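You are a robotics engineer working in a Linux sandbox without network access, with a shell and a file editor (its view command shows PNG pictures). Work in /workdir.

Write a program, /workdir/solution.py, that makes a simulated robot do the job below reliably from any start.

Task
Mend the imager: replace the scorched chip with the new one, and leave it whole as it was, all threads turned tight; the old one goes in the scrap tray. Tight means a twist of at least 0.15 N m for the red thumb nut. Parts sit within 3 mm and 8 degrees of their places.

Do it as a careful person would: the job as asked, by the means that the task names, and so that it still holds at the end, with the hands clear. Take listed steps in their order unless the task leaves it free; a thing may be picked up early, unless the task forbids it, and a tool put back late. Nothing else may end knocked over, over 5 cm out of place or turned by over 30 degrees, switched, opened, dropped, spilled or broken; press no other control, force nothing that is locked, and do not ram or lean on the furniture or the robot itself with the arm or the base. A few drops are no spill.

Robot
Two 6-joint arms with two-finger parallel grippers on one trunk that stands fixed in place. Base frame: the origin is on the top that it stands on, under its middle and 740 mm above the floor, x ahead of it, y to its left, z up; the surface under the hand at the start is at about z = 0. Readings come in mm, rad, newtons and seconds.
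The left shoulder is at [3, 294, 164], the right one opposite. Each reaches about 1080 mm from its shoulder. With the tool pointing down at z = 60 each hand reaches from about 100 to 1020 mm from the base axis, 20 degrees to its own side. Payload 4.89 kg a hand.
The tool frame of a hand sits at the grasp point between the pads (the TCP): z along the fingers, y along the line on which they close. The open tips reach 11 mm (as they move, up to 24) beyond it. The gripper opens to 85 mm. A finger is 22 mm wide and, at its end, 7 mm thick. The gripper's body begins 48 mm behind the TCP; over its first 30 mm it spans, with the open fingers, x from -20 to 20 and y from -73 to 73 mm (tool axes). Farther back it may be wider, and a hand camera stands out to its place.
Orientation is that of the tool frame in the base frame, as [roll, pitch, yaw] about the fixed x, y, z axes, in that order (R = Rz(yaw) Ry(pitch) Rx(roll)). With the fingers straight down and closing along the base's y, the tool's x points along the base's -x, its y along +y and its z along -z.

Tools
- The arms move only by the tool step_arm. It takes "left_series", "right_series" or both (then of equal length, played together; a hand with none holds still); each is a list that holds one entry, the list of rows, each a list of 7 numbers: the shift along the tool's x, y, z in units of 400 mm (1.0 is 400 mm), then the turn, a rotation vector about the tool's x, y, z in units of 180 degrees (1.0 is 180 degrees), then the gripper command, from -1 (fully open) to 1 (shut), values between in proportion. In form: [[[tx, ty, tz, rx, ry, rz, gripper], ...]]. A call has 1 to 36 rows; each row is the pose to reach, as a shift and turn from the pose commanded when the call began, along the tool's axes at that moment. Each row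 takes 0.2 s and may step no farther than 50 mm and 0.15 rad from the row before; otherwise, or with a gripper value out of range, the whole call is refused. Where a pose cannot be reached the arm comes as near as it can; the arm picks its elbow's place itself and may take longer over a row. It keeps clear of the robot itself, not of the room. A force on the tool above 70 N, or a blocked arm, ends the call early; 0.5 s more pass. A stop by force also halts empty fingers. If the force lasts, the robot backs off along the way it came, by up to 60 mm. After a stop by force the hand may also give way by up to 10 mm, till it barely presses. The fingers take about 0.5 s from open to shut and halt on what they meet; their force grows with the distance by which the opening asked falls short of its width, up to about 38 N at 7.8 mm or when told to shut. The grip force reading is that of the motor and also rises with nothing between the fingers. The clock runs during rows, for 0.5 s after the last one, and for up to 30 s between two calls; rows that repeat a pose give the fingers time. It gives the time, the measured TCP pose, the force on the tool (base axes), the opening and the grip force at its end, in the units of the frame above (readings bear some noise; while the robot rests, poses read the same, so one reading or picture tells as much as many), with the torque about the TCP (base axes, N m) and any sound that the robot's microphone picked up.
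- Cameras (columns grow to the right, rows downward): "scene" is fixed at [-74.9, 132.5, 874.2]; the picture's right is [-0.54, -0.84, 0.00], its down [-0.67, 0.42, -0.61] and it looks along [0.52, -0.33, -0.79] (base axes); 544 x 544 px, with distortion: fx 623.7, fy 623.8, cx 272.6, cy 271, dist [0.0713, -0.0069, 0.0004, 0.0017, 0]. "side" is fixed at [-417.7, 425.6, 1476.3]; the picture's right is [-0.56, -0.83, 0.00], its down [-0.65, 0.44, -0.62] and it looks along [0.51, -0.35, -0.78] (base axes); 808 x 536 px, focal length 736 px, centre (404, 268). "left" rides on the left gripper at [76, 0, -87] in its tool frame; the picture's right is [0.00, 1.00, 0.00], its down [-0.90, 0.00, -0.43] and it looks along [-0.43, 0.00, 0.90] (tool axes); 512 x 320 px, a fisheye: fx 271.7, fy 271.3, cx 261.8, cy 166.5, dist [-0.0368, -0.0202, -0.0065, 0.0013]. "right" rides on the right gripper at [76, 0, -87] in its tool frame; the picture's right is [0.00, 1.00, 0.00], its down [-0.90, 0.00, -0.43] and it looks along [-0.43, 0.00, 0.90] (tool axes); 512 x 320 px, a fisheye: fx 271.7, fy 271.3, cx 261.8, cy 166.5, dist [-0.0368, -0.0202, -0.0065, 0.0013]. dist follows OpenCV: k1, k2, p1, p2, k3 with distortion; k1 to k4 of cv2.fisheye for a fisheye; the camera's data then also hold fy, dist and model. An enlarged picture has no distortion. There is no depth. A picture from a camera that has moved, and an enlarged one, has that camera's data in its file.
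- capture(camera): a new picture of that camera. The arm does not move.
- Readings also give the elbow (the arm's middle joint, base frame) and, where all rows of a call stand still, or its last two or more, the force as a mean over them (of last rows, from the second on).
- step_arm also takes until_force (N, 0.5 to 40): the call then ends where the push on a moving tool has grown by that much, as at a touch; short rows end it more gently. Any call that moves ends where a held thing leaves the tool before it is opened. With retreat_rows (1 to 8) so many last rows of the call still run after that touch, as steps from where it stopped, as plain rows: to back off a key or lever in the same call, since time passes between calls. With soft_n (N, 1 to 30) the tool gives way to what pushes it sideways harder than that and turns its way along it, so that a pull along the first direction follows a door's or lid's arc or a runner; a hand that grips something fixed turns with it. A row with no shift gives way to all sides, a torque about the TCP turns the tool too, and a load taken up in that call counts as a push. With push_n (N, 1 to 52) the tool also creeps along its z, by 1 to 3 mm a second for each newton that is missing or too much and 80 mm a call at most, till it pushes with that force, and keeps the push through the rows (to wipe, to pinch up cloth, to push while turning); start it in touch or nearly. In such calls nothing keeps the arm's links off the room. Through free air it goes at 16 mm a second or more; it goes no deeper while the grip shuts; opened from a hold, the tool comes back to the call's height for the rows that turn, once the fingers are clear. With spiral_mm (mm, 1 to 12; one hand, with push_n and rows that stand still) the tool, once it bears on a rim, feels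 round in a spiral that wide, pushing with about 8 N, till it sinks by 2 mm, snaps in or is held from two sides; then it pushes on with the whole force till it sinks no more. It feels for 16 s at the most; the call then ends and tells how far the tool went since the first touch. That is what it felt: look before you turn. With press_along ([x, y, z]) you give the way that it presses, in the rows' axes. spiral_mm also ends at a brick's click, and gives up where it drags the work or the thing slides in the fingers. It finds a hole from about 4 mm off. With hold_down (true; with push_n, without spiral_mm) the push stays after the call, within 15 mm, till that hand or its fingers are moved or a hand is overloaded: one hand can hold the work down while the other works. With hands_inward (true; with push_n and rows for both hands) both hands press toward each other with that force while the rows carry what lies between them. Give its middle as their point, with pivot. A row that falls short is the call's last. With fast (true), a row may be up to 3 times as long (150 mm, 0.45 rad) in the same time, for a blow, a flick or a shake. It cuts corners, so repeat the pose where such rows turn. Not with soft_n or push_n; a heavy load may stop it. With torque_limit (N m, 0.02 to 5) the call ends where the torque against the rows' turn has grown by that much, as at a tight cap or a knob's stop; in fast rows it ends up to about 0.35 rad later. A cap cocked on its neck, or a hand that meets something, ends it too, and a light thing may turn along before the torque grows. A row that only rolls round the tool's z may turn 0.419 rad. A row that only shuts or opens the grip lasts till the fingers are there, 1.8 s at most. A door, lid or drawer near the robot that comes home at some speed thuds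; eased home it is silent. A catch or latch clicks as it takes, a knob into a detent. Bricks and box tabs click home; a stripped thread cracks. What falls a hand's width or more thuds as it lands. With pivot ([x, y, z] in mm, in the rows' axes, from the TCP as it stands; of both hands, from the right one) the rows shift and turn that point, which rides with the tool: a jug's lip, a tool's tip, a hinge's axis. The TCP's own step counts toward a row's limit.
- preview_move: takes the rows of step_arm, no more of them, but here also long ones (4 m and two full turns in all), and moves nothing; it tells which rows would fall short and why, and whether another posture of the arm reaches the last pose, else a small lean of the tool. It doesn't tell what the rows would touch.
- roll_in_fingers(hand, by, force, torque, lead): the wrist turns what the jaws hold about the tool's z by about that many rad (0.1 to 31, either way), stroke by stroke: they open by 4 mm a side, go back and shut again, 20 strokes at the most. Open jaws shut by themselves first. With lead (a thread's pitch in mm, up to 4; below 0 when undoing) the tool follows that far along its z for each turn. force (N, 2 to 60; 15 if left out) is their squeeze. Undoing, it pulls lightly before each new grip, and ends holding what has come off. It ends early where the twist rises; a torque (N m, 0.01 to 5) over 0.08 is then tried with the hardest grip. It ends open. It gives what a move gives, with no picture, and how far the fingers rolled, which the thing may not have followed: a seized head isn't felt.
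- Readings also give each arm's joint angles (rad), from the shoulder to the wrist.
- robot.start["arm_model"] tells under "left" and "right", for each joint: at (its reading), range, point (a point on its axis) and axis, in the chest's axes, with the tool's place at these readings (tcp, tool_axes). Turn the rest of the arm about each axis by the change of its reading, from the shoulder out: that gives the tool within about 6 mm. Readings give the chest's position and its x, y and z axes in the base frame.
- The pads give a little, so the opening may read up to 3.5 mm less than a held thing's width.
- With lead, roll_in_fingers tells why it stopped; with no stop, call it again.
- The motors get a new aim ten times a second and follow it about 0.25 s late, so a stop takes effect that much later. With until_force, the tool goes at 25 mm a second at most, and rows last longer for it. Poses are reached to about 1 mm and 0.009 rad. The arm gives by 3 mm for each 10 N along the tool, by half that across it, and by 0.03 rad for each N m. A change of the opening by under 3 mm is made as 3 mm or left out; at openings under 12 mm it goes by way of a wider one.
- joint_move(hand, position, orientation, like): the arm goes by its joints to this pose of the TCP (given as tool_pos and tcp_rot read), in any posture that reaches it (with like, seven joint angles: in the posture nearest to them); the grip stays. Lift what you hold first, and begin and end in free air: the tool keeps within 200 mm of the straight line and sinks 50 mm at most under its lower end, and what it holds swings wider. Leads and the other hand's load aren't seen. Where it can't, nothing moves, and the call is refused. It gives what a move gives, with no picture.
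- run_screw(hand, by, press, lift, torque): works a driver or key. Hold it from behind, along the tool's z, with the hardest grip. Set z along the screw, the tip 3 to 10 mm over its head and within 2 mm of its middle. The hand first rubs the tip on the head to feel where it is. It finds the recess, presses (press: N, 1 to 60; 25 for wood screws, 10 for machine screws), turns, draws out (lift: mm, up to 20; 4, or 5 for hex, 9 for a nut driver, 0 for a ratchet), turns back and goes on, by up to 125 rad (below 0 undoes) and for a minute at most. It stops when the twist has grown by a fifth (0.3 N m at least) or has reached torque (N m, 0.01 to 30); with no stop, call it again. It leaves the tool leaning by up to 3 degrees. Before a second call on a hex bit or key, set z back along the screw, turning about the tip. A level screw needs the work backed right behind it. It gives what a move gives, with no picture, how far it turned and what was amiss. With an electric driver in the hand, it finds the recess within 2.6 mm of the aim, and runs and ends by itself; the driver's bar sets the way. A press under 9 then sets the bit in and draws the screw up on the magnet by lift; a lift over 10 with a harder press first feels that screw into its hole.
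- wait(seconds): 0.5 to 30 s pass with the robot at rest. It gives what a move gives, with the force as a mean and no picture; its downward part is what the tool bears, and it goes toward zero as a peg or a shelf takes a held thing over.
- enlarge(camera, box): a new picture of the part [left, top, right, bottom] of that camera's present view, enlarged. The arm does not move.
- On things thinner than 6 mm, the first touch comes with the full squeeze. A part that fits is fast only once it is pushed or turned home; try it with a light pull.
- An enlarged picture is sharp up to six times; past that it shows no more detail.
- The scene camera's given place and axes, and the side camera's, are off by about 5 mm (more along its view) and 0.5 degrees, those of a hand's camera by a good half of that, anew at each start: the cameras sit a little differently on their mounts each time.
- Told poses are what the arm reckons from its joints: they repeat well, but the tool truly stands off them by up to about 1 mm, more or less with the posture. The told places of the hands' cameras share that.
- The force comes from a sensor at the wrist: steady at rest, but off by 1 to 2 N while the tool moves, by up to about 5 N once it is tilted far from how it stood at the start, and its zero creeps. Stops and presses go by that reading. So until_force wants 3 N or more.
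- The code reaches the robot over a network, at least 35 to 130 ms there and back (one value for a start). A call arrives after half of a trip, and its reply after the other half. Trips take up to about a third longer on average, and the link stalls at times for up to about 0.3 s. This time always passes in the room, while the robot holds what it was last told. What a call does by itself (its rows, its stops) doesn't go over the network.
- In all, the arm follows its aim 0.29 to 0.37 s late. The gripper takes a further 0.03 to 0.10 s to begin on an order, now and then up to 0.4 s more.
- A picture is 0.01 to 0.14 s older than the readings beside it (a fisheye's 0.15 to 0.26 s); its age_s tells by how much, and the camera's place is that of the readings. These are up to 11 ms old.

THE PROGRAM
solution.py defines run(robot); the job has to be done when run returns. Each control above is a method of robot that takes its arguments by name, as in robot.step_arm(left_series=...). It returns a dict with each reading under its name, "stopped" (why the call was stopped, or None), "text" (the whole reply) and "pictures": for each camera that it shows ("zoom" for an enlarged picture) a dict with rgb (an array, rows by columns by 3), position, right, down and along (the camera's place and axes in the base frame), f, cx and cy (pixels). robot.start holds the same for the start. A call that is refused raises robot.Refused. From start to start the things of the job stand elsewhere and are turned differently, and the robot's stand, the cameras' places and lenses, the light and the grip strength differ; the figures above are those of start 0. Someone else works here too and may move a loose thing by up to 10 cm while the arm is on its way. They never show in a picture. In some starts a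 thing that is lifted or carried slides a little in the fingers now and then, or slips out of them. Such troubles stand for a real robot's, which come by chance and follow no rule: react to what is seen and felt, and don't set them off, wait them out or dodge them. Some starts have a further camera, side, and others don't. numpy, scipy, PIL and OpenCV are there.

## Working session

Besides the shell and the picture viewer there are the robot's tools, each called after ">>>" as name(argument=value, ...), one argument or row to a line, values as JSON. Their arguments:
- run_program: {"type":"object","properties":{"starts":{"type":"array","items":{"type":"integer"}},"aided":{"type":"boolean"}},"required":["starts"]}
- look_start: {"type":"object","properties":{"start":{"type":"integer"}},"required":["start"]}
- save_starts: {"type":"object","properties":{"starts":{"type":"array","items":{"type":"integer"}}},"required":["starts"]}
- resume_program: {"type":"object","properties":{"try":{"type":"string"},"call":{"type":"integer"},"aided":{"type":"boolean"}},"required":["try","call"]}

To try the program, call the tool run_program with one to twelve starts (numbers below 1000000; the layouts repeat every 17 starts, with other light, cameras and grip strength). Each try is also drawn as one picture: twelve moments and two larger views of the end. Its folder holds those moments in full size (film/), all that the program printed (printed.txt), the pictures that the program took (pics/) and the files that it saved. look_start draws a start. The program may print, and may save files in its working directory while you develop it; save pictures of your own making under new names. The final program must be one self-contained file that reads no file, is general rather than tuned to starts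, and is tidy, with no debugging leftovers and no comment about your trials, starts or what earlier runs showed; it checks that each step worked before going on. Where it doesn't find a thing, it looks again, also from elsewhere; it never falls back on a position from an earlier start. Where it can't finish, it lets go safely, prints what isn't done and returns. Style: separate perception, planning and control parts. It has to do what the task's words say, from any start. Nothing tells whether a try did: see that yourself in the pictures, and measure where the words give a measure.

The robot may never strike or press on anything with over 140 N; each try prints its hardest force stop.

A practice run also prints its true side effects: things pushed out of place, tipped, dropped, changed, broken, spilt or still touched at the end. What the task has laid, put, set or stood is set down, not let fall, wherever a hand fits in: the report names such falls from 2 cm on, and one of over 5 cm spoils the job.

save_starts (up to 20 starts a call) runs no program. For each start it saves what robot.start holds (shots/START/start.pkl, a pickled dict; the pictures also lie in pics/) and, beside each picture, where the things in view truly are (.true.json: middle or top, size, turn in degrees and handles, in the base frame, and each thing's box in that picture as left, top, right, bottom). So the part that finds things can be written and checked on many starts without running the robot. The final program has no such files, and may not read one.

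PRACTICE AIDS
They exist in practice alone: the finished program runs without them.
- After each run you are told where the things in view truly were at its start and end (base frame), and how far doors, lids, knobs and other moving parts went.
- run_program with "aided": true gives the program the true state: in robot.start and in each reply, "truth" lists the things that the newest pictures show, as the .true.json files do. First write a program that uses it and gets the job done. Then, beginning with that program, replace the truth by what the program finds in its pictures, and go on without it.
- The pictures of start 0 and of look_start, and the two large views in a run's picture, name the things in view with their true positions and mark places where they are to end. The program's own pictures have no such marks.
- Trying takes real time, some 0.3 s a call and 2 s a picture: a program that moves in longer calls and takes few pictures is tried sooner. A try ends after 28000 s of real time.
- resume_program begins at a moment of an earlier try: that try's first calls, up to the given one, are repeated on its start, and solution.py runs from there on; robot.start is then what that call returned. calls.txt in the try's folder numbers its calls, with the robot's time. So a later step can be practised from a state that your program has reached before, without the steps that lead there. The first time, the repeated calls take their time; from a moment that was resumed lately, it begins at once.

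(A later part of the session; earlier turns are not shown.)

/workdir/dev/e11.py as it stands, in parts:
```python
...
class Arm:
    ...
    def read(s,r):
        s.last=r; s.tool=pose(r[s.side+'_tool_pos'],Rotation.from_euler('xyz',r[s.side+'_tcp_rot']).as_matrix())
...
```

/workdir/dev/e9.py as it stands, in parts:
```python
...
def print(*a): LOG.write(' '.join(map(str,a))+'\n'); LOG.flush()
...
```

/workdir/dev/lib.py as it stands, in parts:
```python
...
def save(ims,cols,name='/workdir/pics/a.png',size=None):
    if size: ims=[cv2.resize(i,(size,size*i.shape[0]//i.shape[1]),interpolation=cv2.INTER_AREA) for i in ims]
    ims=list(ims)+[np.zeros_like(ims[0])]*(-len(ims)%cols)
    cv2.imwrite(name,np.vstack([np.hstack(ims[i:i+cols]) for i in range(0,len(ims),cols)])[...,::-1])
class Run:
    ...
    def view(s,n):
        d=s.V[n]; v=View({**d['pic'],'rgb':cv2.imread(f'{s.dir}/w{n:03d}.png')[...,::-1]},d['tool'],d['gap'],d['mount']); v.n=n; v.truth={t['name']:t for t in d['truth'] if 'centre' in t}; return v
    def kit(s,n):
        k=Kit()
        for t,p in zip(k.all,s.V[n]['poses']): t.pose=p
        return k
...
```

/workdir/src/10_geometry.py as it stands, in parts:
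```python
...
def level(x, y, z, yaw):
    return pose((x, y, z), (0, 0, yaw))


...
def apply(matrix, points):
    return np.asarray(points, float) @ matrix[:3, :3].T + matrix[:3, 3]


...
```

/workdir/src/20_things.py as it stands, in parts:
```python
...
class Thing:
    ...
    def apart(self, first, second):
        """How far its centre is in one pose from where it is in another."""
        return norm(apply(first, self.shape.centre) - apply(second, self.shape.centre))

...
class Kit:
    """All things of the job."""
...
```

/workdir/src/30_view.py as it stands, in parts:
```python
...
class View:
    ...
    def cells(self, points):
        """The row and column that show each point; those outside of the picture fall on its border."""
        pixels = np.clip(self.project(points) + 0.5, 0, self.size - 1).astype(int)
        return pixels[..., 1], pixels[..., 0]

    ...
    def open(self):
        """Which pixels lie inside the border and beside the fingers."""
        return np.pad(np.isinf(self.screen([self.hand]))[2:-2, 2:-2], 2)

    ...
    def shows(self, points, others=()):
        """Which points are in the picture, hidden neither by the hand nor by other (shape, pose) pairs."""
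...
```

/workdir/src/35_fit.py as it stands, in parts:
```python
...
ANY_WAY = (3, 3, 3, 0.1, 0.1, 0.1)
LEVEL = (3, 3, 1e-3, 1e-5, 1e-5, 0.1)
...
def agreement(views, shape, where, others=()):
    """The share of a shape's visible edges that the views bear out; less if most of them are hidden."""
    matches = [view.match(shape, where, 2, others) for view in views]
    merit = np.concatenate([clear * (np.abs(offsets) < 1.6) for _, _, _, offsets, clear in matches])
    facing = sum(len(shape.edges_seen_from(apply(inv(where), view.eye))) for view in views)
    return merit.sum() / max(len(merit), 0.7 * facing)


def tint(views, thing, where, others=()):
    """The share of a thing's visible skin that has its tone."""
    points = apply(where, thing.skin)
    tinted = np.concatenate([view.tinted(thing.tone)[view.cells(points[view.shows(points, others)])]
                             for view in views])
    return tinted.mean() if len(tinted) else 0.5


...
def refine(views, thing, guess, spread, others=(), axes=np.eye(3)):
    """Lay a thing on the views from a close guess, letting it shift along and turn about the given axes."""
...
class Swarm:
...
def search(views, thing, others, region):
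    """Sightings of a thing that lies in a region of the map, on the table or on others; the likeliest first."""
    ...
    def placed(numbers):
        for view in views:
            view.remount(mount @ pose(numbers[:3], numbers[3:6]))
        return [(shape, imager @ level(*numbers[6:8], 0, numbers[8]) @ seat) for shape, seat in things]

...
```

```bash
cd /workdir; grep -v "preview no" runs/025_start6/log.txt | sed -n '/== 6/,/== 7/p;/== 9/,$p' | sed 's/stopped in row [0-9]* (right hand): //; s/  */ /g' | grep -v -E "search ->|pick !!|put !!" | cut -c1-165 | head -64
```

```text
 432.7 == 6 take off the contact frame call 230
 442.1 examine -> contact frame w34 [242.4 -111.8 61.9 yaw -45 tilt 0.3] m 0.92 err [ 0.4 0.2 -0.1] T yaw -45.0 tilt 0 
 442.1 choose_grasp -> (0, 0, 5) turn 3.1 tool [242.1 -112.0 86.9 yaw 135 tilt 0.0v] q7 1.4 
 450.7 find_in_hand -> w35 m 0.91 d [ 0.1 -0. 0.1] [-0. -0.007 -0.004] err [-0. -0. -0.2] T yaw -45.0 tilt 0 
 454.0 choose_target -> [454.0 -396.0 0.0 yaw -45 tilt 0.0] False tool [454.2 -396.1 25.0 yaw 135 tilt 0.4v] 
 456.5 # 244 STOP the held thing left the tool; the comma [376.6, -219.3, 101.4] gap 0.0 F [0.3, 0.9, -0.2] 
 465.0 examine -> contact frame w37 [338.1 -197.5 4.2 yaw -76 tilt 5.0] m 0.95 err [ 0.3 -0.8 0.1] T yaw -76.0 tilt 175 
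 472.3 examine -> contact frame w39 [337.9 -197.3 4.4 yaw -76 tilt 5.7] m 0.84 err [ 0.2 -0.6 0.4] T yaw -76.0 tilt 175 
 472.3 look_past -> w39 wall 183 
 472.3 choose_grasp -> (0, 0, 5) turn 3.1 tool [339.9 -198.8 29.2 yaw 104 tilt 5.7v] q7 1.5 
 480.2 find_in_hand -> w40 m 0.97 d [-0.4 0.1 1.1] [-0.004 -0.009 0.004] err [-0.4 -0.7 -0.2] T yaw -76.0 tilt 175 
 483.5 choose_target -> [454.0 -396.0 0.0 yaw -45 tilt 0.0] False tool [453.9 -395.8 26.0 yaw 135 tilt 0.5v] 
 485.5 # 266 STOP the held thing left the tool; the comma [416.2, -302.2, 71.4] gap 0.0 F [0.2, 1.2, -0.7] 
 493.9 examine -> contact frame w42 [383.9 -259.5 12.4 yaw 135 tilt 44.5] m 0.79 err [-0.1 -0.4 0.3] T yaw -45.0 tilt 136 
 501.5 examine -> contact frame w44 [383.9 -259.5 13.3 yaw 135 tilt 44.7] m 0.80 err [-0.1 -0.5 1.2] T yaw -45.0 tilt 136 
 501.5 look_past -> w44 wall 198 
 501.5 choose_grasp -> (0, 0, 5) turn 3.1 tool [370.2 -276.0 34.9 yaw 152 tilt 49.2v] q7 -0.2 
 514.8 # 294 STOP the force on the tool passed its limit [371.6, -276.2, 38.2] gap 53.6 F [0.0, -1.6, 3.6] 
 516.3 close_on !! the fingers did not close on the part
 524.5 examine -> contact frame w46 [373.7 -280.1 0.0 yaw 136 tilt 0.0] m 0.95 err [-0.3 -0.1 0. ] T yaw -44.0 tilt 180 
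 527.4 examine -> contact frame w47 [373.7 -280.0 -0.0 yaw 136 tilt 0.0] m 0.95 err [-0.3 0. -0. ] T yaw -44.0 tilt 180 
 527.4 == 7 put the scorched chip in the scrap tray call 304
 682.2 == 9 fit the contact frame call 389
 685.7 examine -> contact frame w68 [373.8 -280.1 -0.0 yaw -44 tilt 0.0] m 0.97 err [-0.2 -0.1 -0. ] T yaw -44.0 tilt 180 
 685.7 look_past -> w68 wall 217 
 685.7 choose_grasp -> (0, 0, 5) turn 3.1 tool [373.8 -280.1 27.9 yaw 136 tilt 0.0v] q7 0.8 
 692.2 # 395 STOP the force on the tool changed by as muc [374.4, -279.1, 39.5] gap 51.9 F [-0.4, 0.3, 1.5] 
 693.5 reach_round !! the fingers met something on their way down
 699.5 examine -> contact frame w70 [373.7 -280.2 -0.0 yaw -44 tilt 0.0] m 0.94 err [-0.3 -0.2 -0. ] T yaw -44.0 tilt 180 
 699.5 look_past -> w70 wall 218 
 699.5 choose_grasp -> (0, 0, 5) turn 0.0 tool [372.9 -279.5 28.6 yaw -44 tilt 17.2v] q7 -2.2 
 705.7 # 405 STOP the force on the tool changed by as muc [371.0, -277.2, 40.6] gap 51.9 F [0.7, 1.2, 0.1] 
 707.1 reach_round !! the fingers met something on their way down
 713.3 examine -> contact frame w72 [373.7 -280.0 -0.0 yaw -44 tilt 0.0] m 0.96 err [-0.3 -0. -0. ] T yaw -44.0 tilt 180 
 713.3 look_past -> w72 wall 217 
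 713.3 choose_grasp -> (0, 0, 5) turn 0.0 tool [373.7 -280.0 27.9 yaw -44 tilt 0.0v] q7 -2.4 
 721.2 # 415 STOP the force on the tool changed by as muc [374.5, -279.0, 39.4] gap 51.9 F [0.0, -0.2, 1.7] 
 722.5 reach_round !! the fingers met something on their way down
 728.5 examine -> contact frame w74 [373.9 -280.2 0.0 yaw -44 tilt 0.0] m 0.96 err [-0.1 -0.2 0. ] T yaw -44.0 tilt 180 
 728.5 look_past -> w74 wall 217 
 728.5 choose_grasp -> (0, 0, 5) turn 3.1 tool [373.9 -280.2 27.9 yaw 136 tilt 0.0v] q7 0.8 
 734.8 # 425 STOP the force on the tool changed by as muc [374.2, -279.8, 39.7] gap 51.9 F [0.4, 1.0, 0.2] 
 736.1 reach_round !! the fingers met something on their way down
 742.1 examine -> contact frame w76 [373.7 -280.1 -0.0 yaw -44 tilt 0.0] m 0.95 err [-0.3 -0.1 -0. ] T yaw -44.0 tilt 180 
 742.1 look_past -> w76 wall 217 
 742.1 choose_grasp -> (0, 0, 5) turn 0.0 tool [373.7 -280.1 27.9 yaw -44 tilt 0.0v] q7 -2.4 
 748.2 # 435 STOP the force on the tool changed by as muc [374.2, -279.6, 39.6] gap 51.9 F [-0.5, 0.5, 1.5] 
 749.6 reach_round !! the fingers met something on their way down
 755.6 examine -> contact frame w78 [373.7 -280.1 -0.0 yaw -44 tilt 0.0] m 0.96 err [-0.3 -0.1 -0. ] T yaw -44.0 tilt 180 
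 755.6 look_past -> w78 wall 217 
 755.6 choose_grasp -> (0, 0, 5) turn 0.0 tool [373.0 -279.4 28.6 yaw -44 tilt 17.2v] q7 -2.2 
 763.3 # 445 STOP the force on the tool changed by as muc [371.7, -277.6, 40.1] gap 51.9 F [-0.5, 2.0, 1.5] 
 764.6 reach_round !! the fingers met something on their way down
 770.8 examine -> contact frame w80 [373.6 -280.0 -0.0 yaw -44 tilt 0.0] m 0.97 err [-0.4 0. -0. ] T yaw -44.0 tilt 180 
 770.8 look_past -> w80 wall 217 
 770.8 choose_grasp -> (0, 0, 5) turn 3.1 tool [373.6 -280.0 27.9 yaw 136 tilt 0.0v] q7 0.8 
 776.7 # 455 STOP the force on the tool changed by as muc [374.4, -279.9, 39.2] gap 51.9 F [-0.8, 0.3, 1.0] 
 778.0 reach_round !! the fingers met something on their way down
 779.7 examine -> contact frame w81 [373.6 -280.0 -0.0 yaw -44 tilt 0.0] m 0.92 err [-0.4 -0. -0. ] T yaw -44.0 tilt 180 
 779.7 look_past -> w81 wall 217 
 779.7 choose_grasp -> (0, 0, 5) turn 0.0 tool [373.6 -280.0 27.9 yaw -44 tilt 0.0v] q7 -2.4 
 788.6 # 462 STOP the force on the tool changed by as muc [374.4, -279.3, 39.4] gap 51.9 F [0.5, 0.2, 0.2] 
 790.0 reach_round !! the fingers met something on their way down
 791.6 examine -> contact frame w82 [373.7 -280.1 -0.0 yaw -44 tilt 0.0] m 0.96 err [-0.3 -0.1 -0. ] T yaw -44.0 tilt 180 
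```

```bash
cd /workdir; grep -v "preview no" runs/025_start12/log.txt | sed -n '/== 5/,$p' | sed 's/  */ /g' | cut -c1-150 | head -24; grep -h -E "examine|find_in_hand" runs/025_start12/log.txt | sed 's/  */ /g' | grep -o -E "(-> [a-z ]+ w[0-9]+|-> w[0-9]+| m 0\.[0-9]+)" | tr '\n' ' ' | cut -c1-900
```

```text
1204.8 == 5 take off the driver board call 634
1215.5 search -> driver board w[179, 180] [242.2 -182.1 69.6 yaw 135 tilt 2.0] 0.35 
1221.4 search -> driver board w[179, 180, 181] [241.8 -182.4 70.8 yaw -45 tilt 0.9] 0.40 
1221.4 examine -> driver board w181 [241.8 -182.4 70.8 yaw -45 tilt 0.9] m 0.40 err [-0.3 -0.4 0.3] T yaw -45.0 tilt 0 cpu 4.3
1234.8 search -> driver board w[182, 183, 184] [242.0 -182.4 70.4 yaw 135 tilt 0.6] 0.24 
1243.1 search -> driver board w[185, 186] [241.9 -182.6 73.7 yaw -45 tilt 3.3v] 0.31 
1249.1 search -> driver board w[185, 186, 187] [241.9 -182.3 70.4 yaw 135 tilt 0.3] 0.41 
1249.1 examine -> driver board w187 [241.9 -182.3 70.4 yaw 135 tilt 0.3] m 0.41 err [-0.1 -0.4 -0.1] T yaw -45.0 tilt 0 cpu 4.2
1259.0 search -> driver board w[188, 189] [370.8 -257.2 21.0 yaw 46 tilt 12.8v] 0.07 
1264.6 search -> driver board w[188, 189, 190] [377.9 -252.8 16.9 yaw 45 tilt 23.2v] 0.06 
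1264.6 examine -> driver board w190 [377.9 -252.8 16.9 yaw 45 tilt 23.2v] m 0.06 err [137.7 -72.6 -66. ] T yaw -45.0 tilt 0 cpu 3.5
1272.9 search -> driver board w[191, 192] 
1277.5 search -> driver board w[191, 192, 193] 
1277.5 examine -> driver board w193 [382.3 -307.6 16.2 yaw 128 tilt 72.5] m 0.01 err [ 145.2 -121.8 -58.8] T yaw -45.0 tilt 0 
1299.0 search -> driver board w[194, 195, 196, 197] [369.2 -331.3 20.8 yaw -46 tilt 31.7v] 0.08 
1309.8 search -> driver board w[198, 199] 
1314.0 search -> driver board w[198, 199, 200] 
1314.0 examine -> driver board w200 [369.8 -331.8 19.0 yaw -46 tilt 31.6v] m 0.04 err [ 129.8 -147.1 -63.5] T yaw -45.0 tilt 0 
1320.6 search -> driver board w[201, 202] 
1325.1 search -> driver board w[201, 202, 203] 
1325.1 examine -> driver board w203 [420.2 -307.8 27.8 yaw 135 tilt 8.9] m 0.04 err [ 178. -126.8 -42.8] T yaw -45.0 tilt 0 
1331.6 search -> driver board w[204, 205] 
1336.2 search -> driver board w[204, 205, 206] 
1336.2 examine -> driver board w206 [376.6 -296.4 14.4 yaw 133 tilt 79.0] m 0.01 err [ 139.7 -110.7 -61.4] T yaw -45.0 tilt 0 
-> scrap tray w11  m 0.40 -> scrap tray w17  m 0.40 -> scrap tray w20  m 0.36 -> scrap tray w23  m 0.44 -> scrap tray w26  m 0.40 -> scrap tray w29  m 0.41 -> scrap tray w32  m 0.36 -> scrap tray w35  m 0.42 -> scrap tray w38  m 0.40 -> scrap tray w45  m 0.36 -> scrap tray w48  m 0.36 -> scrap tray w51  m 0.44 -> scrap tray w54  m 0.40 -> scrap tray w61  m 0.37 -> scrap tray w64  m 0.45 -> scrap tray w67  m 0.40 -> scrap tray w70  m 0.35 -> new chip w73  m 0.70 -> thumb nut w76  m 0.63 -> w77  m 0.52 -> thumb nut w80  m 0.57 -> thumb nut w81  m 0.74 -> w82  m 0.51 -> thumb nut w85  m 0.57 -> cooler w87  m 0.75 -> w88  m 0.91 -> w89  m 0.45 -> cooler w92  m 0.49 -> cooler w98  m 0.21 -> cooler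 w101  m 0.32 -> cooler w108  m 0.26 -> cooler w111  m 0.27 -> cooler w118  m 0.22 -> cooler w121  m 0.13 -> cooler w123  m 0.77 -> cooler w126  m 0.41 -> backing plate w129  m 0.44 -> backing plate 
```

```bash
cd /workdir; head -5 runs/025_start12/log.txt | cut -c1-150; cat > dev/t1.py <<'E'
exec(open('/workdir/dev/lib.py').read())
R=Run('025_start12'); ims=[R.view(n).rgb.astype('u1') for n in (1,5,11,87,92,181)]
print([(round(R.view(n).grain/64,2), R.view(n).rgb.mean().round()) for n in (1,5,11,87,92,181)])
for r in ('017_start10','025_start16','025_start7','025_start4'):
    R2=Run(r); print(r,[(round(R2.view(n).grain/64,2), R2.view(n).rgb.mean().round()) for n in (1,5,11,30)])
save(ims,3,size=440)
E
python3 dev/t1.py
```

```text
   0.0 == 0 look over the table call 0
  24.7 search -> imager w[0, 1, 2, 3] [242.1 -182.1 -0.0 yaw 135 tilt 0.0] 0.74 
  24.7 calibrate -> [0.8 0.1 0.9] [-0.0008  0.0009 -0.0002] [242.1 -182.6 0.0 yaw 135 tilt 0.0] 
  46.8 calibrate -> [ 0.8 -0.4  0.5] [-0.0028  0.0011  0.0008] [241.8 -182.5 0.0 yaw 135 tilt 0.0] 
  46.8 search -> scrap tray w[0, 1, 2, 3, 4, 5, 6, 7] [448.4 -307.5 -0.0 yaw -45 tilt 0.0] 0.19 cpu 4.5
[(np.float32(1.46), np.float64(32.0)), (np.float32(1.31), np.float64(29.0)), (np.float32(1.17), np.float64(21.0)), (np.float32(1.39), np.float64(33.0)), (np.float32(1.13), np.float64(26.0)), (np.float32(1.22), np.float64(26.0))]
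017_start10 [(np.float32(1.5), np.float64(58.0)), (np.float32(1.43), np.float64(48.0)), (np.float32(1.31), np.float64(35.0)), (np.float32(1.29), np.float64(34.0))]
025_start16 [(np.float32(1.45), np.float64(88.0)), (np.float32(1.34), np.float64(80.0)), (np.float32(1.03), np.float64(109.0)), (np.float32(1.07), np.float64(77.0))]
025_start7 [(np.float32(1.86), np.float64(119.0)), (np.float32(1.83), np.float64(106.0)), (np.float32(1.86), np.float64(118.0)), (np.float32(1.49), np.float64(88.0))]
025_start4 [(np.float32(1.77), np.float64(106.0)), (np.float32(1.61), np.float64(102.0)), (np.float32(1.57), np.float64(99.0)), (np.float32(1.25), np.float64(93.0))]
```

View /workdir/pics/a.png

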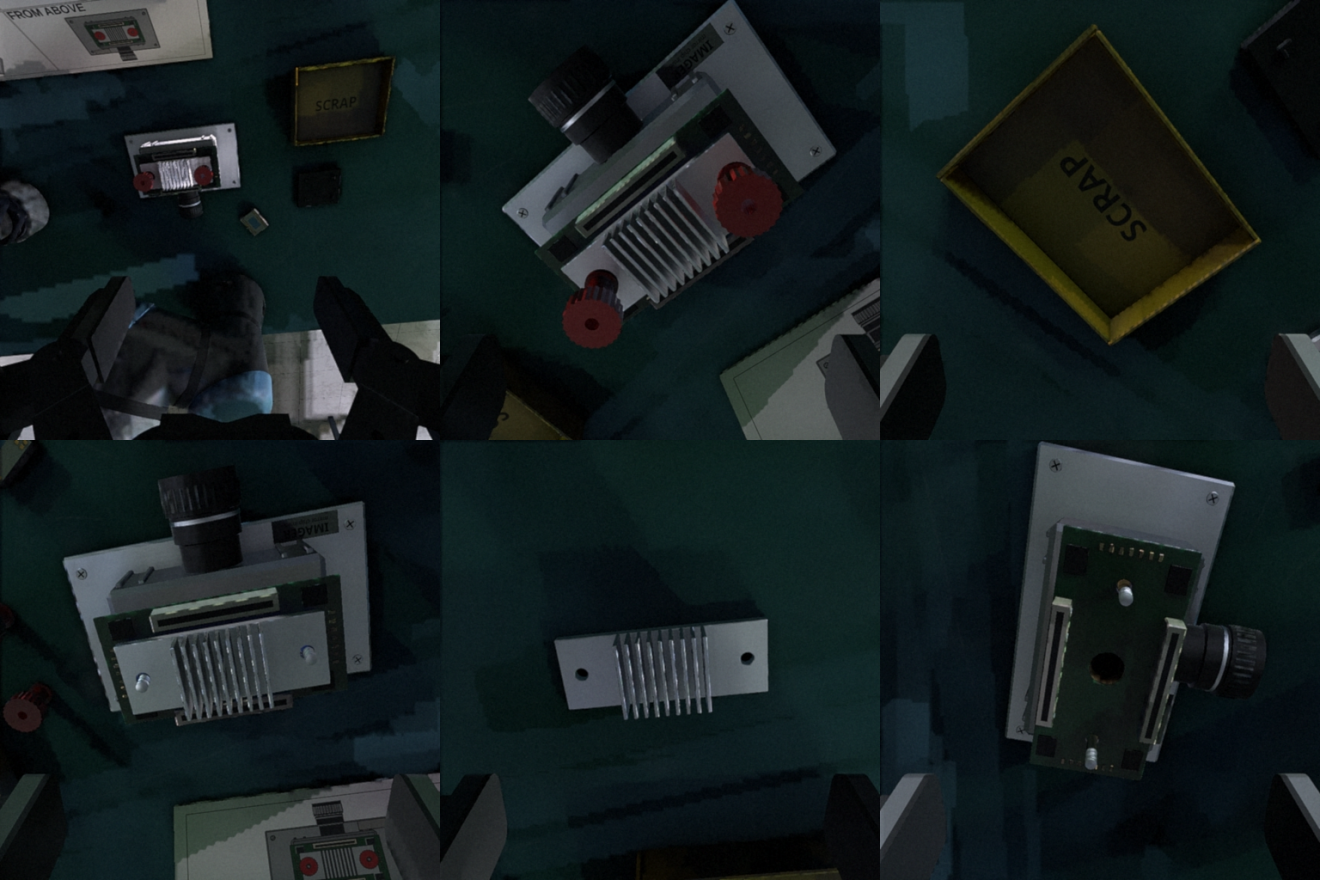

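```bash
cd /workdir; cat > dev/data.py <<'E'
exec(open('/workdir/dev/lib.py').read())
import re
NAMES={'thumb nut':'red thumb nut','cooler':'finned chip cooler','driver board':'chip driver board'}
def cases(run, most=3):
    """(thing, view, pose, others) for views aimed at a thing whose logged sighting agreed with the truth"""
    R=Run(run); seen={}
    for l in open(R.dir+'/log.txt'):
        m=re.search(r'examine -> ([a-z ]+) w(\d+) \[(\S+) (\S+) (\S+) yaw (\S+) tilt (\S+?)\] m (\S+) err \[(.*?)\]',l)
        if not m or m[7].endswith('v') or float(m[7])>4: continue
        if max(abs(float(x)) for x in m[9].split())>2: continue
        n=int(m[2]); k=R.kit(n); where=level(*map(float,m.groups()[2:5]),np.radians(float(m[6])))
        th=min([t for t in k.all if t.name==m[1]],key=lambda t: 0 if t.pose is None else t.apart(t.pose,where))
        key=(m[1],where[2,3]>20); seen[key]=seen.get(key,0)+1
        if seen[key]<=most: yield th,R.view(n),where,k.placed(th)
E
cat > dev/t2.py <<'E'
exec(open('/workdir/dev/data.py').read())
rows={}
for run in sys.argv[1:]:
    for th,v,where,others in cases(run,2):
        s=refine([v],th,where,ANY_WAY if th.grips else LEVEL,others); pts=apply(s.pose,th.skin); pts=pts[v.shows(pts,others)]
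        tone=np.median(np.float32(v.tone[v.cells(pts)]),0) if len(pts) else np.zeros(3)
        rows.setdefault(th.name,[]).append(f"{run[9:]}:a{agreement([v],th.shape,s.pose,others):.2f} t{tint([v],th,s.pose,others):.1f} {tone[0]:.2f},{tone[1]:.2f},{tone[2]:.1f}")
k=Kit()
for n,r in rows.items(): print(n,[t.tone for t in k.all if t.name==n][0],'\n  ',' | '.join(r))
E
python3 dev/t2.py 025_start12 017_start10 025_start7
```

```text
scrap tray ((0.4, -3, -1.5), (1.0, -0.55, 1)) 
   12:a0.59 t0.4 0.79,-0.40,-0.3 | 12:a0.63 t0.4 0.73,-0.46,-0.3 | 10:a0.88 t1.0 0.68,-1.07,-0.1 | 10:a0.82 t1.0 0.66,-1.21,-0.1 | 7:a0.84 t0.9 0.61,-0.84,-0.1 | 7:a0.89 t1.0 0.62,-0.98,-0.1
thumb nut ((0.85, -0.5, -3), (4, 0.35, 1.5)) 
   12:a0.71 t1.0 1.41,-0.06,-0.0 | 12:a0.53 t1.0 1.28,0.11,-0.3 | 12:a0.73 t1.0 1.70,0.11,-0.1 | 12:a0.58 t1.0 1.35,0.01,-0.2 | 10:a0.77 t1.0 1.64,-0.11,-0.8 | 10:a0.73 t1.0 1.52,-0.08,-0.7 | 10:a0.75 t1.0 1.47,-0.09,-0.6 | 10:a0.73 t1.0 1.51,-0.11,-0.7 | 7:a0.82 t1.0 1.51,-0.10,-0.8 | 7:a0.86 t1.0 1.50,-0.11,-0.9 | 7:a0.80 t1.0 1.47,-0.10,-0.8 | 7:a0.91 t1.0 1.55,-0.10,-0.9
cooler ((0.24, -0.2, -1), (0.6, 0.15, 2)) 
   12:a0.78 t1.0 0.57,-0.01,1.2 | 12:a0.85 t0.0 0.64,0.05,1.1 | 12:a0.83 t0.6 0.60,0.03,1.1 | 10:a0.85 t1.0 0.37,0.04,1.0 | 10:a0.76 t1.0 0.37,-0.00,0.5 | 10:a0.82 t1.0 0.39,0.01,0.3 | 10:a0.85 t1.0 0.39,0.01,0.5 | 7:a0.90 t1.0 0.40,-0.03,0.3 | 7:a0.84 t1.0 0.42,-0.03,0.2 | 7:a0.91 t1.0 0.41,-0.04,0.2 | 7:a0.87 t1.0 0.39,-0.02,0.5
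backing plate ((-0.4, 0.24, -2), (0.4, 1, 0.6)) 
   12:a0.69 t0.4 0.42,0.37,0.0 | 12:a0.72 t0.2 0.43,0.35,-0.0 | 12:a0.62 t0.5 0.41,0.43,-0.3 | 12:a0.61 t0.4 0.41,0.44,-0.3 | 10:a0.69 t1.0 0.09,0.47,-0.2 | 10:a0.75 t1.0 0.16,0.42,-0.3 | 10:a0.73 t1.0 0.07,0.47,-0.4 | 10:a0.82 t1.0 0.15,0.43,-0.2 | 7:a0.81 t1.0 0.09,0.48,-0.4 | 7:a0.94 t1.0 0.10,0.47,-0.5 | 7:a0.75 t1.0 0.23,0.34,-0.3 | 7:a0.91 t1.0 0.09,0.48,-0.4
driver board ((-0.8, -1, -2), (0.2, -0.2, 0.4)) 
   12:a0.79 t0.4 0.22,-0.25,0.0 | 12:a0.82 t0.4 0.25,-0.23,-0.0 | 12:a0.75 t0.0 0.41,-0.11,-0.2 | 12:a0.77 t0.0 0.40,-0.12,-0.2 | 10:a0.83 t1.0 -0.18,-0.42,-0.2 | 10:a0.76 t1.0 -0.17,-0.41,-0.3 | 10:a0.78 t1.0 -0.17,-0.44,-0.4 | 10:a0.76 t1.0 -0.07,-0.35,-0.1 | 7:a0.93 t1.0 -0.16,-0.41,-0.3 | 7:a0.88 t1.0 0.05,-0.28,-0.2 | 7:a0.95 t1.0 -0.18,-0.42,-0.3 | 7:a0.92 t1.0 -0.20,-0.44,-0.3
new chip ((0.22, -0.4, -0.4), (0.65, 0.1, 2)) 
   10:a0.91 t1.0 0.47,-0.13,0.5 | 10:a0.92 t1.0 0.47,-0.13,0.4 | 10:a0.74 t1.0 0.47,-0.14,0.6 | 7:a0.96 t1.0 0.45,-0.13,0.4 | 7:a0.96 t0.9 0.46,-0.14,0.4 | 7:a0.85 t0.9 0.47,-0.18,0.2
contact frame ((0.42, -0.8, -1.2), (0.85, -0.25, 1)) 
   10:a0.86 t1.0 0.62,-0.56,0.3 | 10:a0.91 t1.0 0.60,-0.55,0.2 | 10:a0.85 t1.0 0.61,-0.54,0.2 | 10:a0.84 t1.0 0.63,-0.55,0.3 | 7:a0.96 t1.0 0.60,-0.55,0.2 | 7:a0.97 t1.0 0.59,-0.54,0.1 | 7:a0.97 t1.0 0.58,-0.54,0.1 | 7:a0.93 t1.0 0.60,-0.56,0.2
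scorched chip ((0.47, -0.5, -2), (0.9, -0.06, -0.1)) 
   10:a0.77 t0.8 0.67,-0.34,-0.6 | 10:a0.74 t0.8 0.64,-0.32,-0.5 | 7:a0.85 t0.9 0.64,-0.26,-0.7 | 7:a0.79 t0.8 0.64,-0.27,-0.6
```

>>> save_starts(
  starts=[200,201,202,203,204,205,206,207,208,209,210,211,212,213,214,215,216,217,218,219],
)

```text
shots/200: start.pkl, pics/000_scene.true.json, pics/000_right.true.json, pics/000_left.true.json, pics/000_side.true.json
shots/201: start.pkl, pics/000_scene.true.json, pics/000_right.true.json, pics/000_left.true.json, pics/000_side.true.json
shots/202: start.pkl, pics/000_scene.true.json, pics/000_right.true.json, pics/000_left.true.json, pics/000_side.true.json
shots/203: start.pkl, pics/000_scene.true.json, pics/000_right.true.json, pics/000_left.true.json, pics/000_side.true.json
shots/204: start.pkl, pics/000_scene.true.json, pics/000_right.true.json, pics/000_left.true.json, pics/000_side.true.json
shots/205: start.pkl, pics/000_scene.true.json, pics/000_right.true.json, pics/000_left.true.json, pics/000_side.true.json
shots/206: start.pkl, pics/000_scene.true.json, pics/000_right.true.json, pics/000_left.true.json, pics/000_side.true.json
shots/207: start.pkl, pics/000_scene.true.json, pics/000_right.true.json, pics/000_left.true.json, pics/000_side.true.json
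shots/208: start.pkl, pics/000_scene.true.json, pics/000_right.true.json, pics/000_left.true.json, pics/000_side.true.json
shots/209: start.pkl, pics/000_scene.true.json, pics/000_right.true.json, pics/000_left.true.json, pics/000_side.true.json
shots/210: start.pkl, pics/000_scene.true.json, pics/000_right.true.json, pics/000_left.true.json, pics/000_side.true.json
shots/211: start.pkl, pics/000_scene.true.json, pics/000_right.true.json, pics/000_left.true.json, pics/000_side.true.json
shots/212: start.pkl, pics/000_scene.true.json, pics/000_right.true.json, pics/000_left.true.json, pics/000_side.true.json
shots/213: start.pkl, pics/000_scene.true.json, pics/000_right.true.json, pics/000_left.true.json, pics/000_side.true.json
shots/214: start.pkl, pics/000_scene.true.json, pics/000_right.true.json, pics/000_left.true.json, pics/000_side.true.json
shots/215: start.pkl, pics/000_scene.true.json, pics/000_right.true.json, pics/000_left.true.json, pics/000_side.true.json
shots/216: start.pkl, pics/000_scene.true.json, pics/000_right.true.json, pics/000_left.true.json, pics/000_side.true.json
shots/217: start.pkl, pics/000_scene.true.json, pics/000_right.true.json, pics/000_left.true.json, pics/000_side.true.json
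shots/218: start.pkl, pics/000_scene.true.json, pics/000_right.true.json, pics/000_left.true.json, pics/000_side.true.json
shots/219: start.pkl, pics/000_scene.true.json, pics/000_right.true.json, pics/000_left.true.json, pics/000_side.true.json
```

>>> save_starts(
  starts=[220,221,222,223,224,225,226,227,228,229,230,231,232,233,234,235,236,237,238,239],
)

```text
shots/220: start.pkl, pics/000_scene.true.json, pics/000_right.true.json, pics/000_left.true.json, pics/000_side.true.json
shots/221: start.pkl, pics/000_scene.true.json, pics/000_right.true.json, pics/000_left.true.json, pics/000_side.true.json
shots/222: start.pkl, pics/000_scene.true.json, pics/000_right.true.json, pics/000_left.true.json, pics/000_side.true.json
shots/223: start.pkl, pics/000_scene.true.json, pics/000_right.true.json, pics/000_left.true.json, pics/000_side.true.json
shots/224: start.pkl, pics/000_scene.true.json, pics/000_right.true.json, pics/000_left.true.json, pics/000_side.true.json
shots/225: start.pkl, pics/000_scene.true.json, pics/000_right.true.json, pics/000_left.true.json, pics/000_side.true.json
shots/226: start.pkl, pics/000_scene.true.json, pics/000_right.true.json, pics/000_left.true.json, pics/000_side.true.json
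shots/227: start.pkl, pics/000_scene.true.json, pics/000_right.true.json, pics/000_left.true.json, pics/000_side.true.json
shots/228: start.pkl, pics/000_scene.true.json, pics/000_right.true.json, pics/000_left.true.json, pics/000_side.true.json
shots/229: start.pkl, pics/000_scene.true.json, pics/000_right.true.json, pics/000_left.true.json, pics/000_side.true.json
shots/230: start.pkl, pics/000_scene.true.json, pics/000_right.true.json, pics/000_left.true.json, pics/000_side.true.json
shots/231: start.pkl, pics/000_scene.true.json, pics/000_right.true.json, pics/000_left.true.json, pics/000_side.true.json
shots/232: start.pkl, pics/000_scene.true.json, pics/000_right.true.json, pics/000_left.true.json, pics/000_side.true.json
shots/233: start.pkl, pics/000_scene.true.json, pics/000_right.true.json, pics/000_left.true.json, pics/000_side.true.json
shots/234: start.pkl, pics/000_scene.true.json, pics/000_right.true.json, pics/000_left.true.json, pics/000_side.true.json
shots/235: start.pkl, pics/000_scene.true.json, pics/000_right.true.json, pics/000_left.true.json, pics/000_side.true.json
shots/236: start.pkl, pics/000_scene.true.json, pics/000_right.true.json, pics/000_left.true.json, pics/000_side.true.json
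shots/237: start.pkl, pics/000_scene.true.json, pics/000_right.true.json, pics/000_left.true.json, pics/000_side.true.json
shots/238: start.pkl, pics/000_scene.true.json, pics/000_right.true.json, pics/000_left.true.json, pics/000_side.true.json
shots/239: start.pkl, pics/000_scene.true.json, pics/000_right.true.json, pics/000_left.true.json, pics/000_side.true.json
```

```bash
cd /workdir; cat > dev/t3.py <<'E'
import cv2,glob,numpy as np,os
rows=[]
for d in sorted(glob.glob('shots/*'),key=lambda d:int(d[6:])):
    im=cv2.imread(d+'/pics/000_right.png')[...,::-1]; c=np.float32(cv2.GaussianBlur(im,(0,0),1.3))[20:200,100:420]
    L=np.log(c+4); t=np.dstack([L[...,0]-L[...,1],L[...,2]-L[...,1]]); m=(t[...,0]<-.15)&(abs(t[...,1])<.35)
    rows.append((int(d[6:]),np.median(c[m],0),np.median(t[m],0),np.percentile(t[m],[5,95],axis=0),im))
rows.sort(key=lambda r:r[1][1])
print(' | '.join(f"{r[0]}: g{r[1][1]:.0f} {r[2][0]:.2f},{r[2][1]:.2f} ±{(r[3][1,0]-r[3][0,0])/2:.2f},{(r[3][1,1]-r[3][0,1])/2:.2f}" for r in rows))
sel=rows[:9]+rows[-3:]
ims=[cv2.putText(cv2.resize(r[4],(400,250)),str(r[0]),(5,20),0,.7,(255,255,0),2) for r in sel]
cv2.imwrite('pics/a.png',np.vstack([np.hstack(ims[i:i+3]) for i in range(0,12,3)])[...,::-1])
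E
python3 dev/t3.py
```

```text
12: g31 -0.73,0.00 ±0.19,0.07 | 221: g48 -0.31,-0.13 ±0.05,0.03 | 10: g51 -0.37,-0.06 ±0.05,0.02 | 210: g62 -0.44,-0.03 ±0.05,0.02 | 214: g72 -0.39,-0.07 ±0.04,0.02 | 202: g107 -0.36,-0.03 ±0.04,0.01 | 204: g114 -0.44,0.07 ±0.04,0.01 | 207: g117 -0.44,0.02 ±0.04,0.01 | 15: g120 -0.41,0.02 ±0.05,0.01 | 2: g121 -0.37,0.01 ±0.04,0.01 | 16: g122 -0.42,0.03 ±0.05,0.01 | 212: g124 -0.39,0.01 ±0.05,0.01 | 225: g125 -0.49,0.05 ±0.05,0.01 | 227: g126 -0.32,-0.07 ±0.04,0.01 | 4: g127 -0.44,0.06 ±0.04,0.01 | 5: g127 -0.38,0.02 ±0.04,0.01 | 208: g127 -0.41,0.04 ±0.05,0.01 | 217: g128 -0.40,-0.01 ±0.05,0.01 | 219: g129 -0.37,-0.01 ±0.04,0.01 | 6: g130 -0.43,0.04 ±0.04,0.01 | 231: g132 -0.38,-0.01 ±0.05,0.01 | 232: g132 -0.41,0.02 ±0.05,0.01 | 3: g134 -0.43,0.02 ±0.04,0.01 | 218: g134 -0.37,-0.04 ±0.04,0.01 | 229: g134 -0.40,0.00 ±0.05,0.01 | 226: g136 -0.42,-0.02 ±0.04,0.01 | 209: g137 -0.32,-0.03 ±0.04,0.01 | 235: g137 -0.48,0.06 ±0.12,0.01 | 228: g138 -0.38,0.01 ±0.05,0.01 | 9: g139 -0.43,-0.01 ±0.05,0.01 | 222: g141 -0.43,0.06 ±0.06,0.01 | 223: g141 -0.41,0.04 ±0.04,0.01 | 203: g142 -0.37,0.01 ±0.05,0.01 | 201: g143 -0.36,-0.03 ±0.05,0.01 | 236: g143 -0.42,-0.02 ±0.05,0.01 | 215: g144 -0.46,0.08 ±0.07,0.01 | 234: g144 -0.41,0.01 ±0.04,0.01 | 206: g146 -0.37,-0.04 ±0.04,0.01 | 237: g146 -0.41,0.06 ±0.05,0.01 | 220: g147 -0.40,0.02 ±0.05,0.01 | 238: g147 -0.42,-0.01 ±0.06,0.01 | 8: g149 -0.37,-0.03 ±0.05,0.01 | 0: g150 -0.47,0.03 ±0.09,0.01 | 200: g152 -0.38,-0.04 ±0.05,0.02 | 1: g153 -0.42,0.01 ±0.06,0.01 | 213: g153 -0.40,0.01 ±0.05,0.01 | 216: g157 -0.42,0.06 ±0.06,0.01 | 205: g158 -0.41,0.06 ±0.05,0.01 | 230: g159 -0.36,-0.07 ±0.04,0.01 | 11: g162 -0.35,-0.01 ±0.05,0.01 | 224: g162 -0.42,0.04 ±0.04,0.01 | 239: g166 -0.45,0.05 ±0.06,0.01 | 7: g167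 -0.39,-0.01 ±0.05,0.01 | 13: g168 -0.37,-0.01 ±0.04,0.01 | 233: g168 -0.44,0.07 ±0.06,0.01 | 211: g170 -0.42,0.02 ±0.04,0.01 | 14: g179 -0.37,0.04 ±0.05,0.01
```

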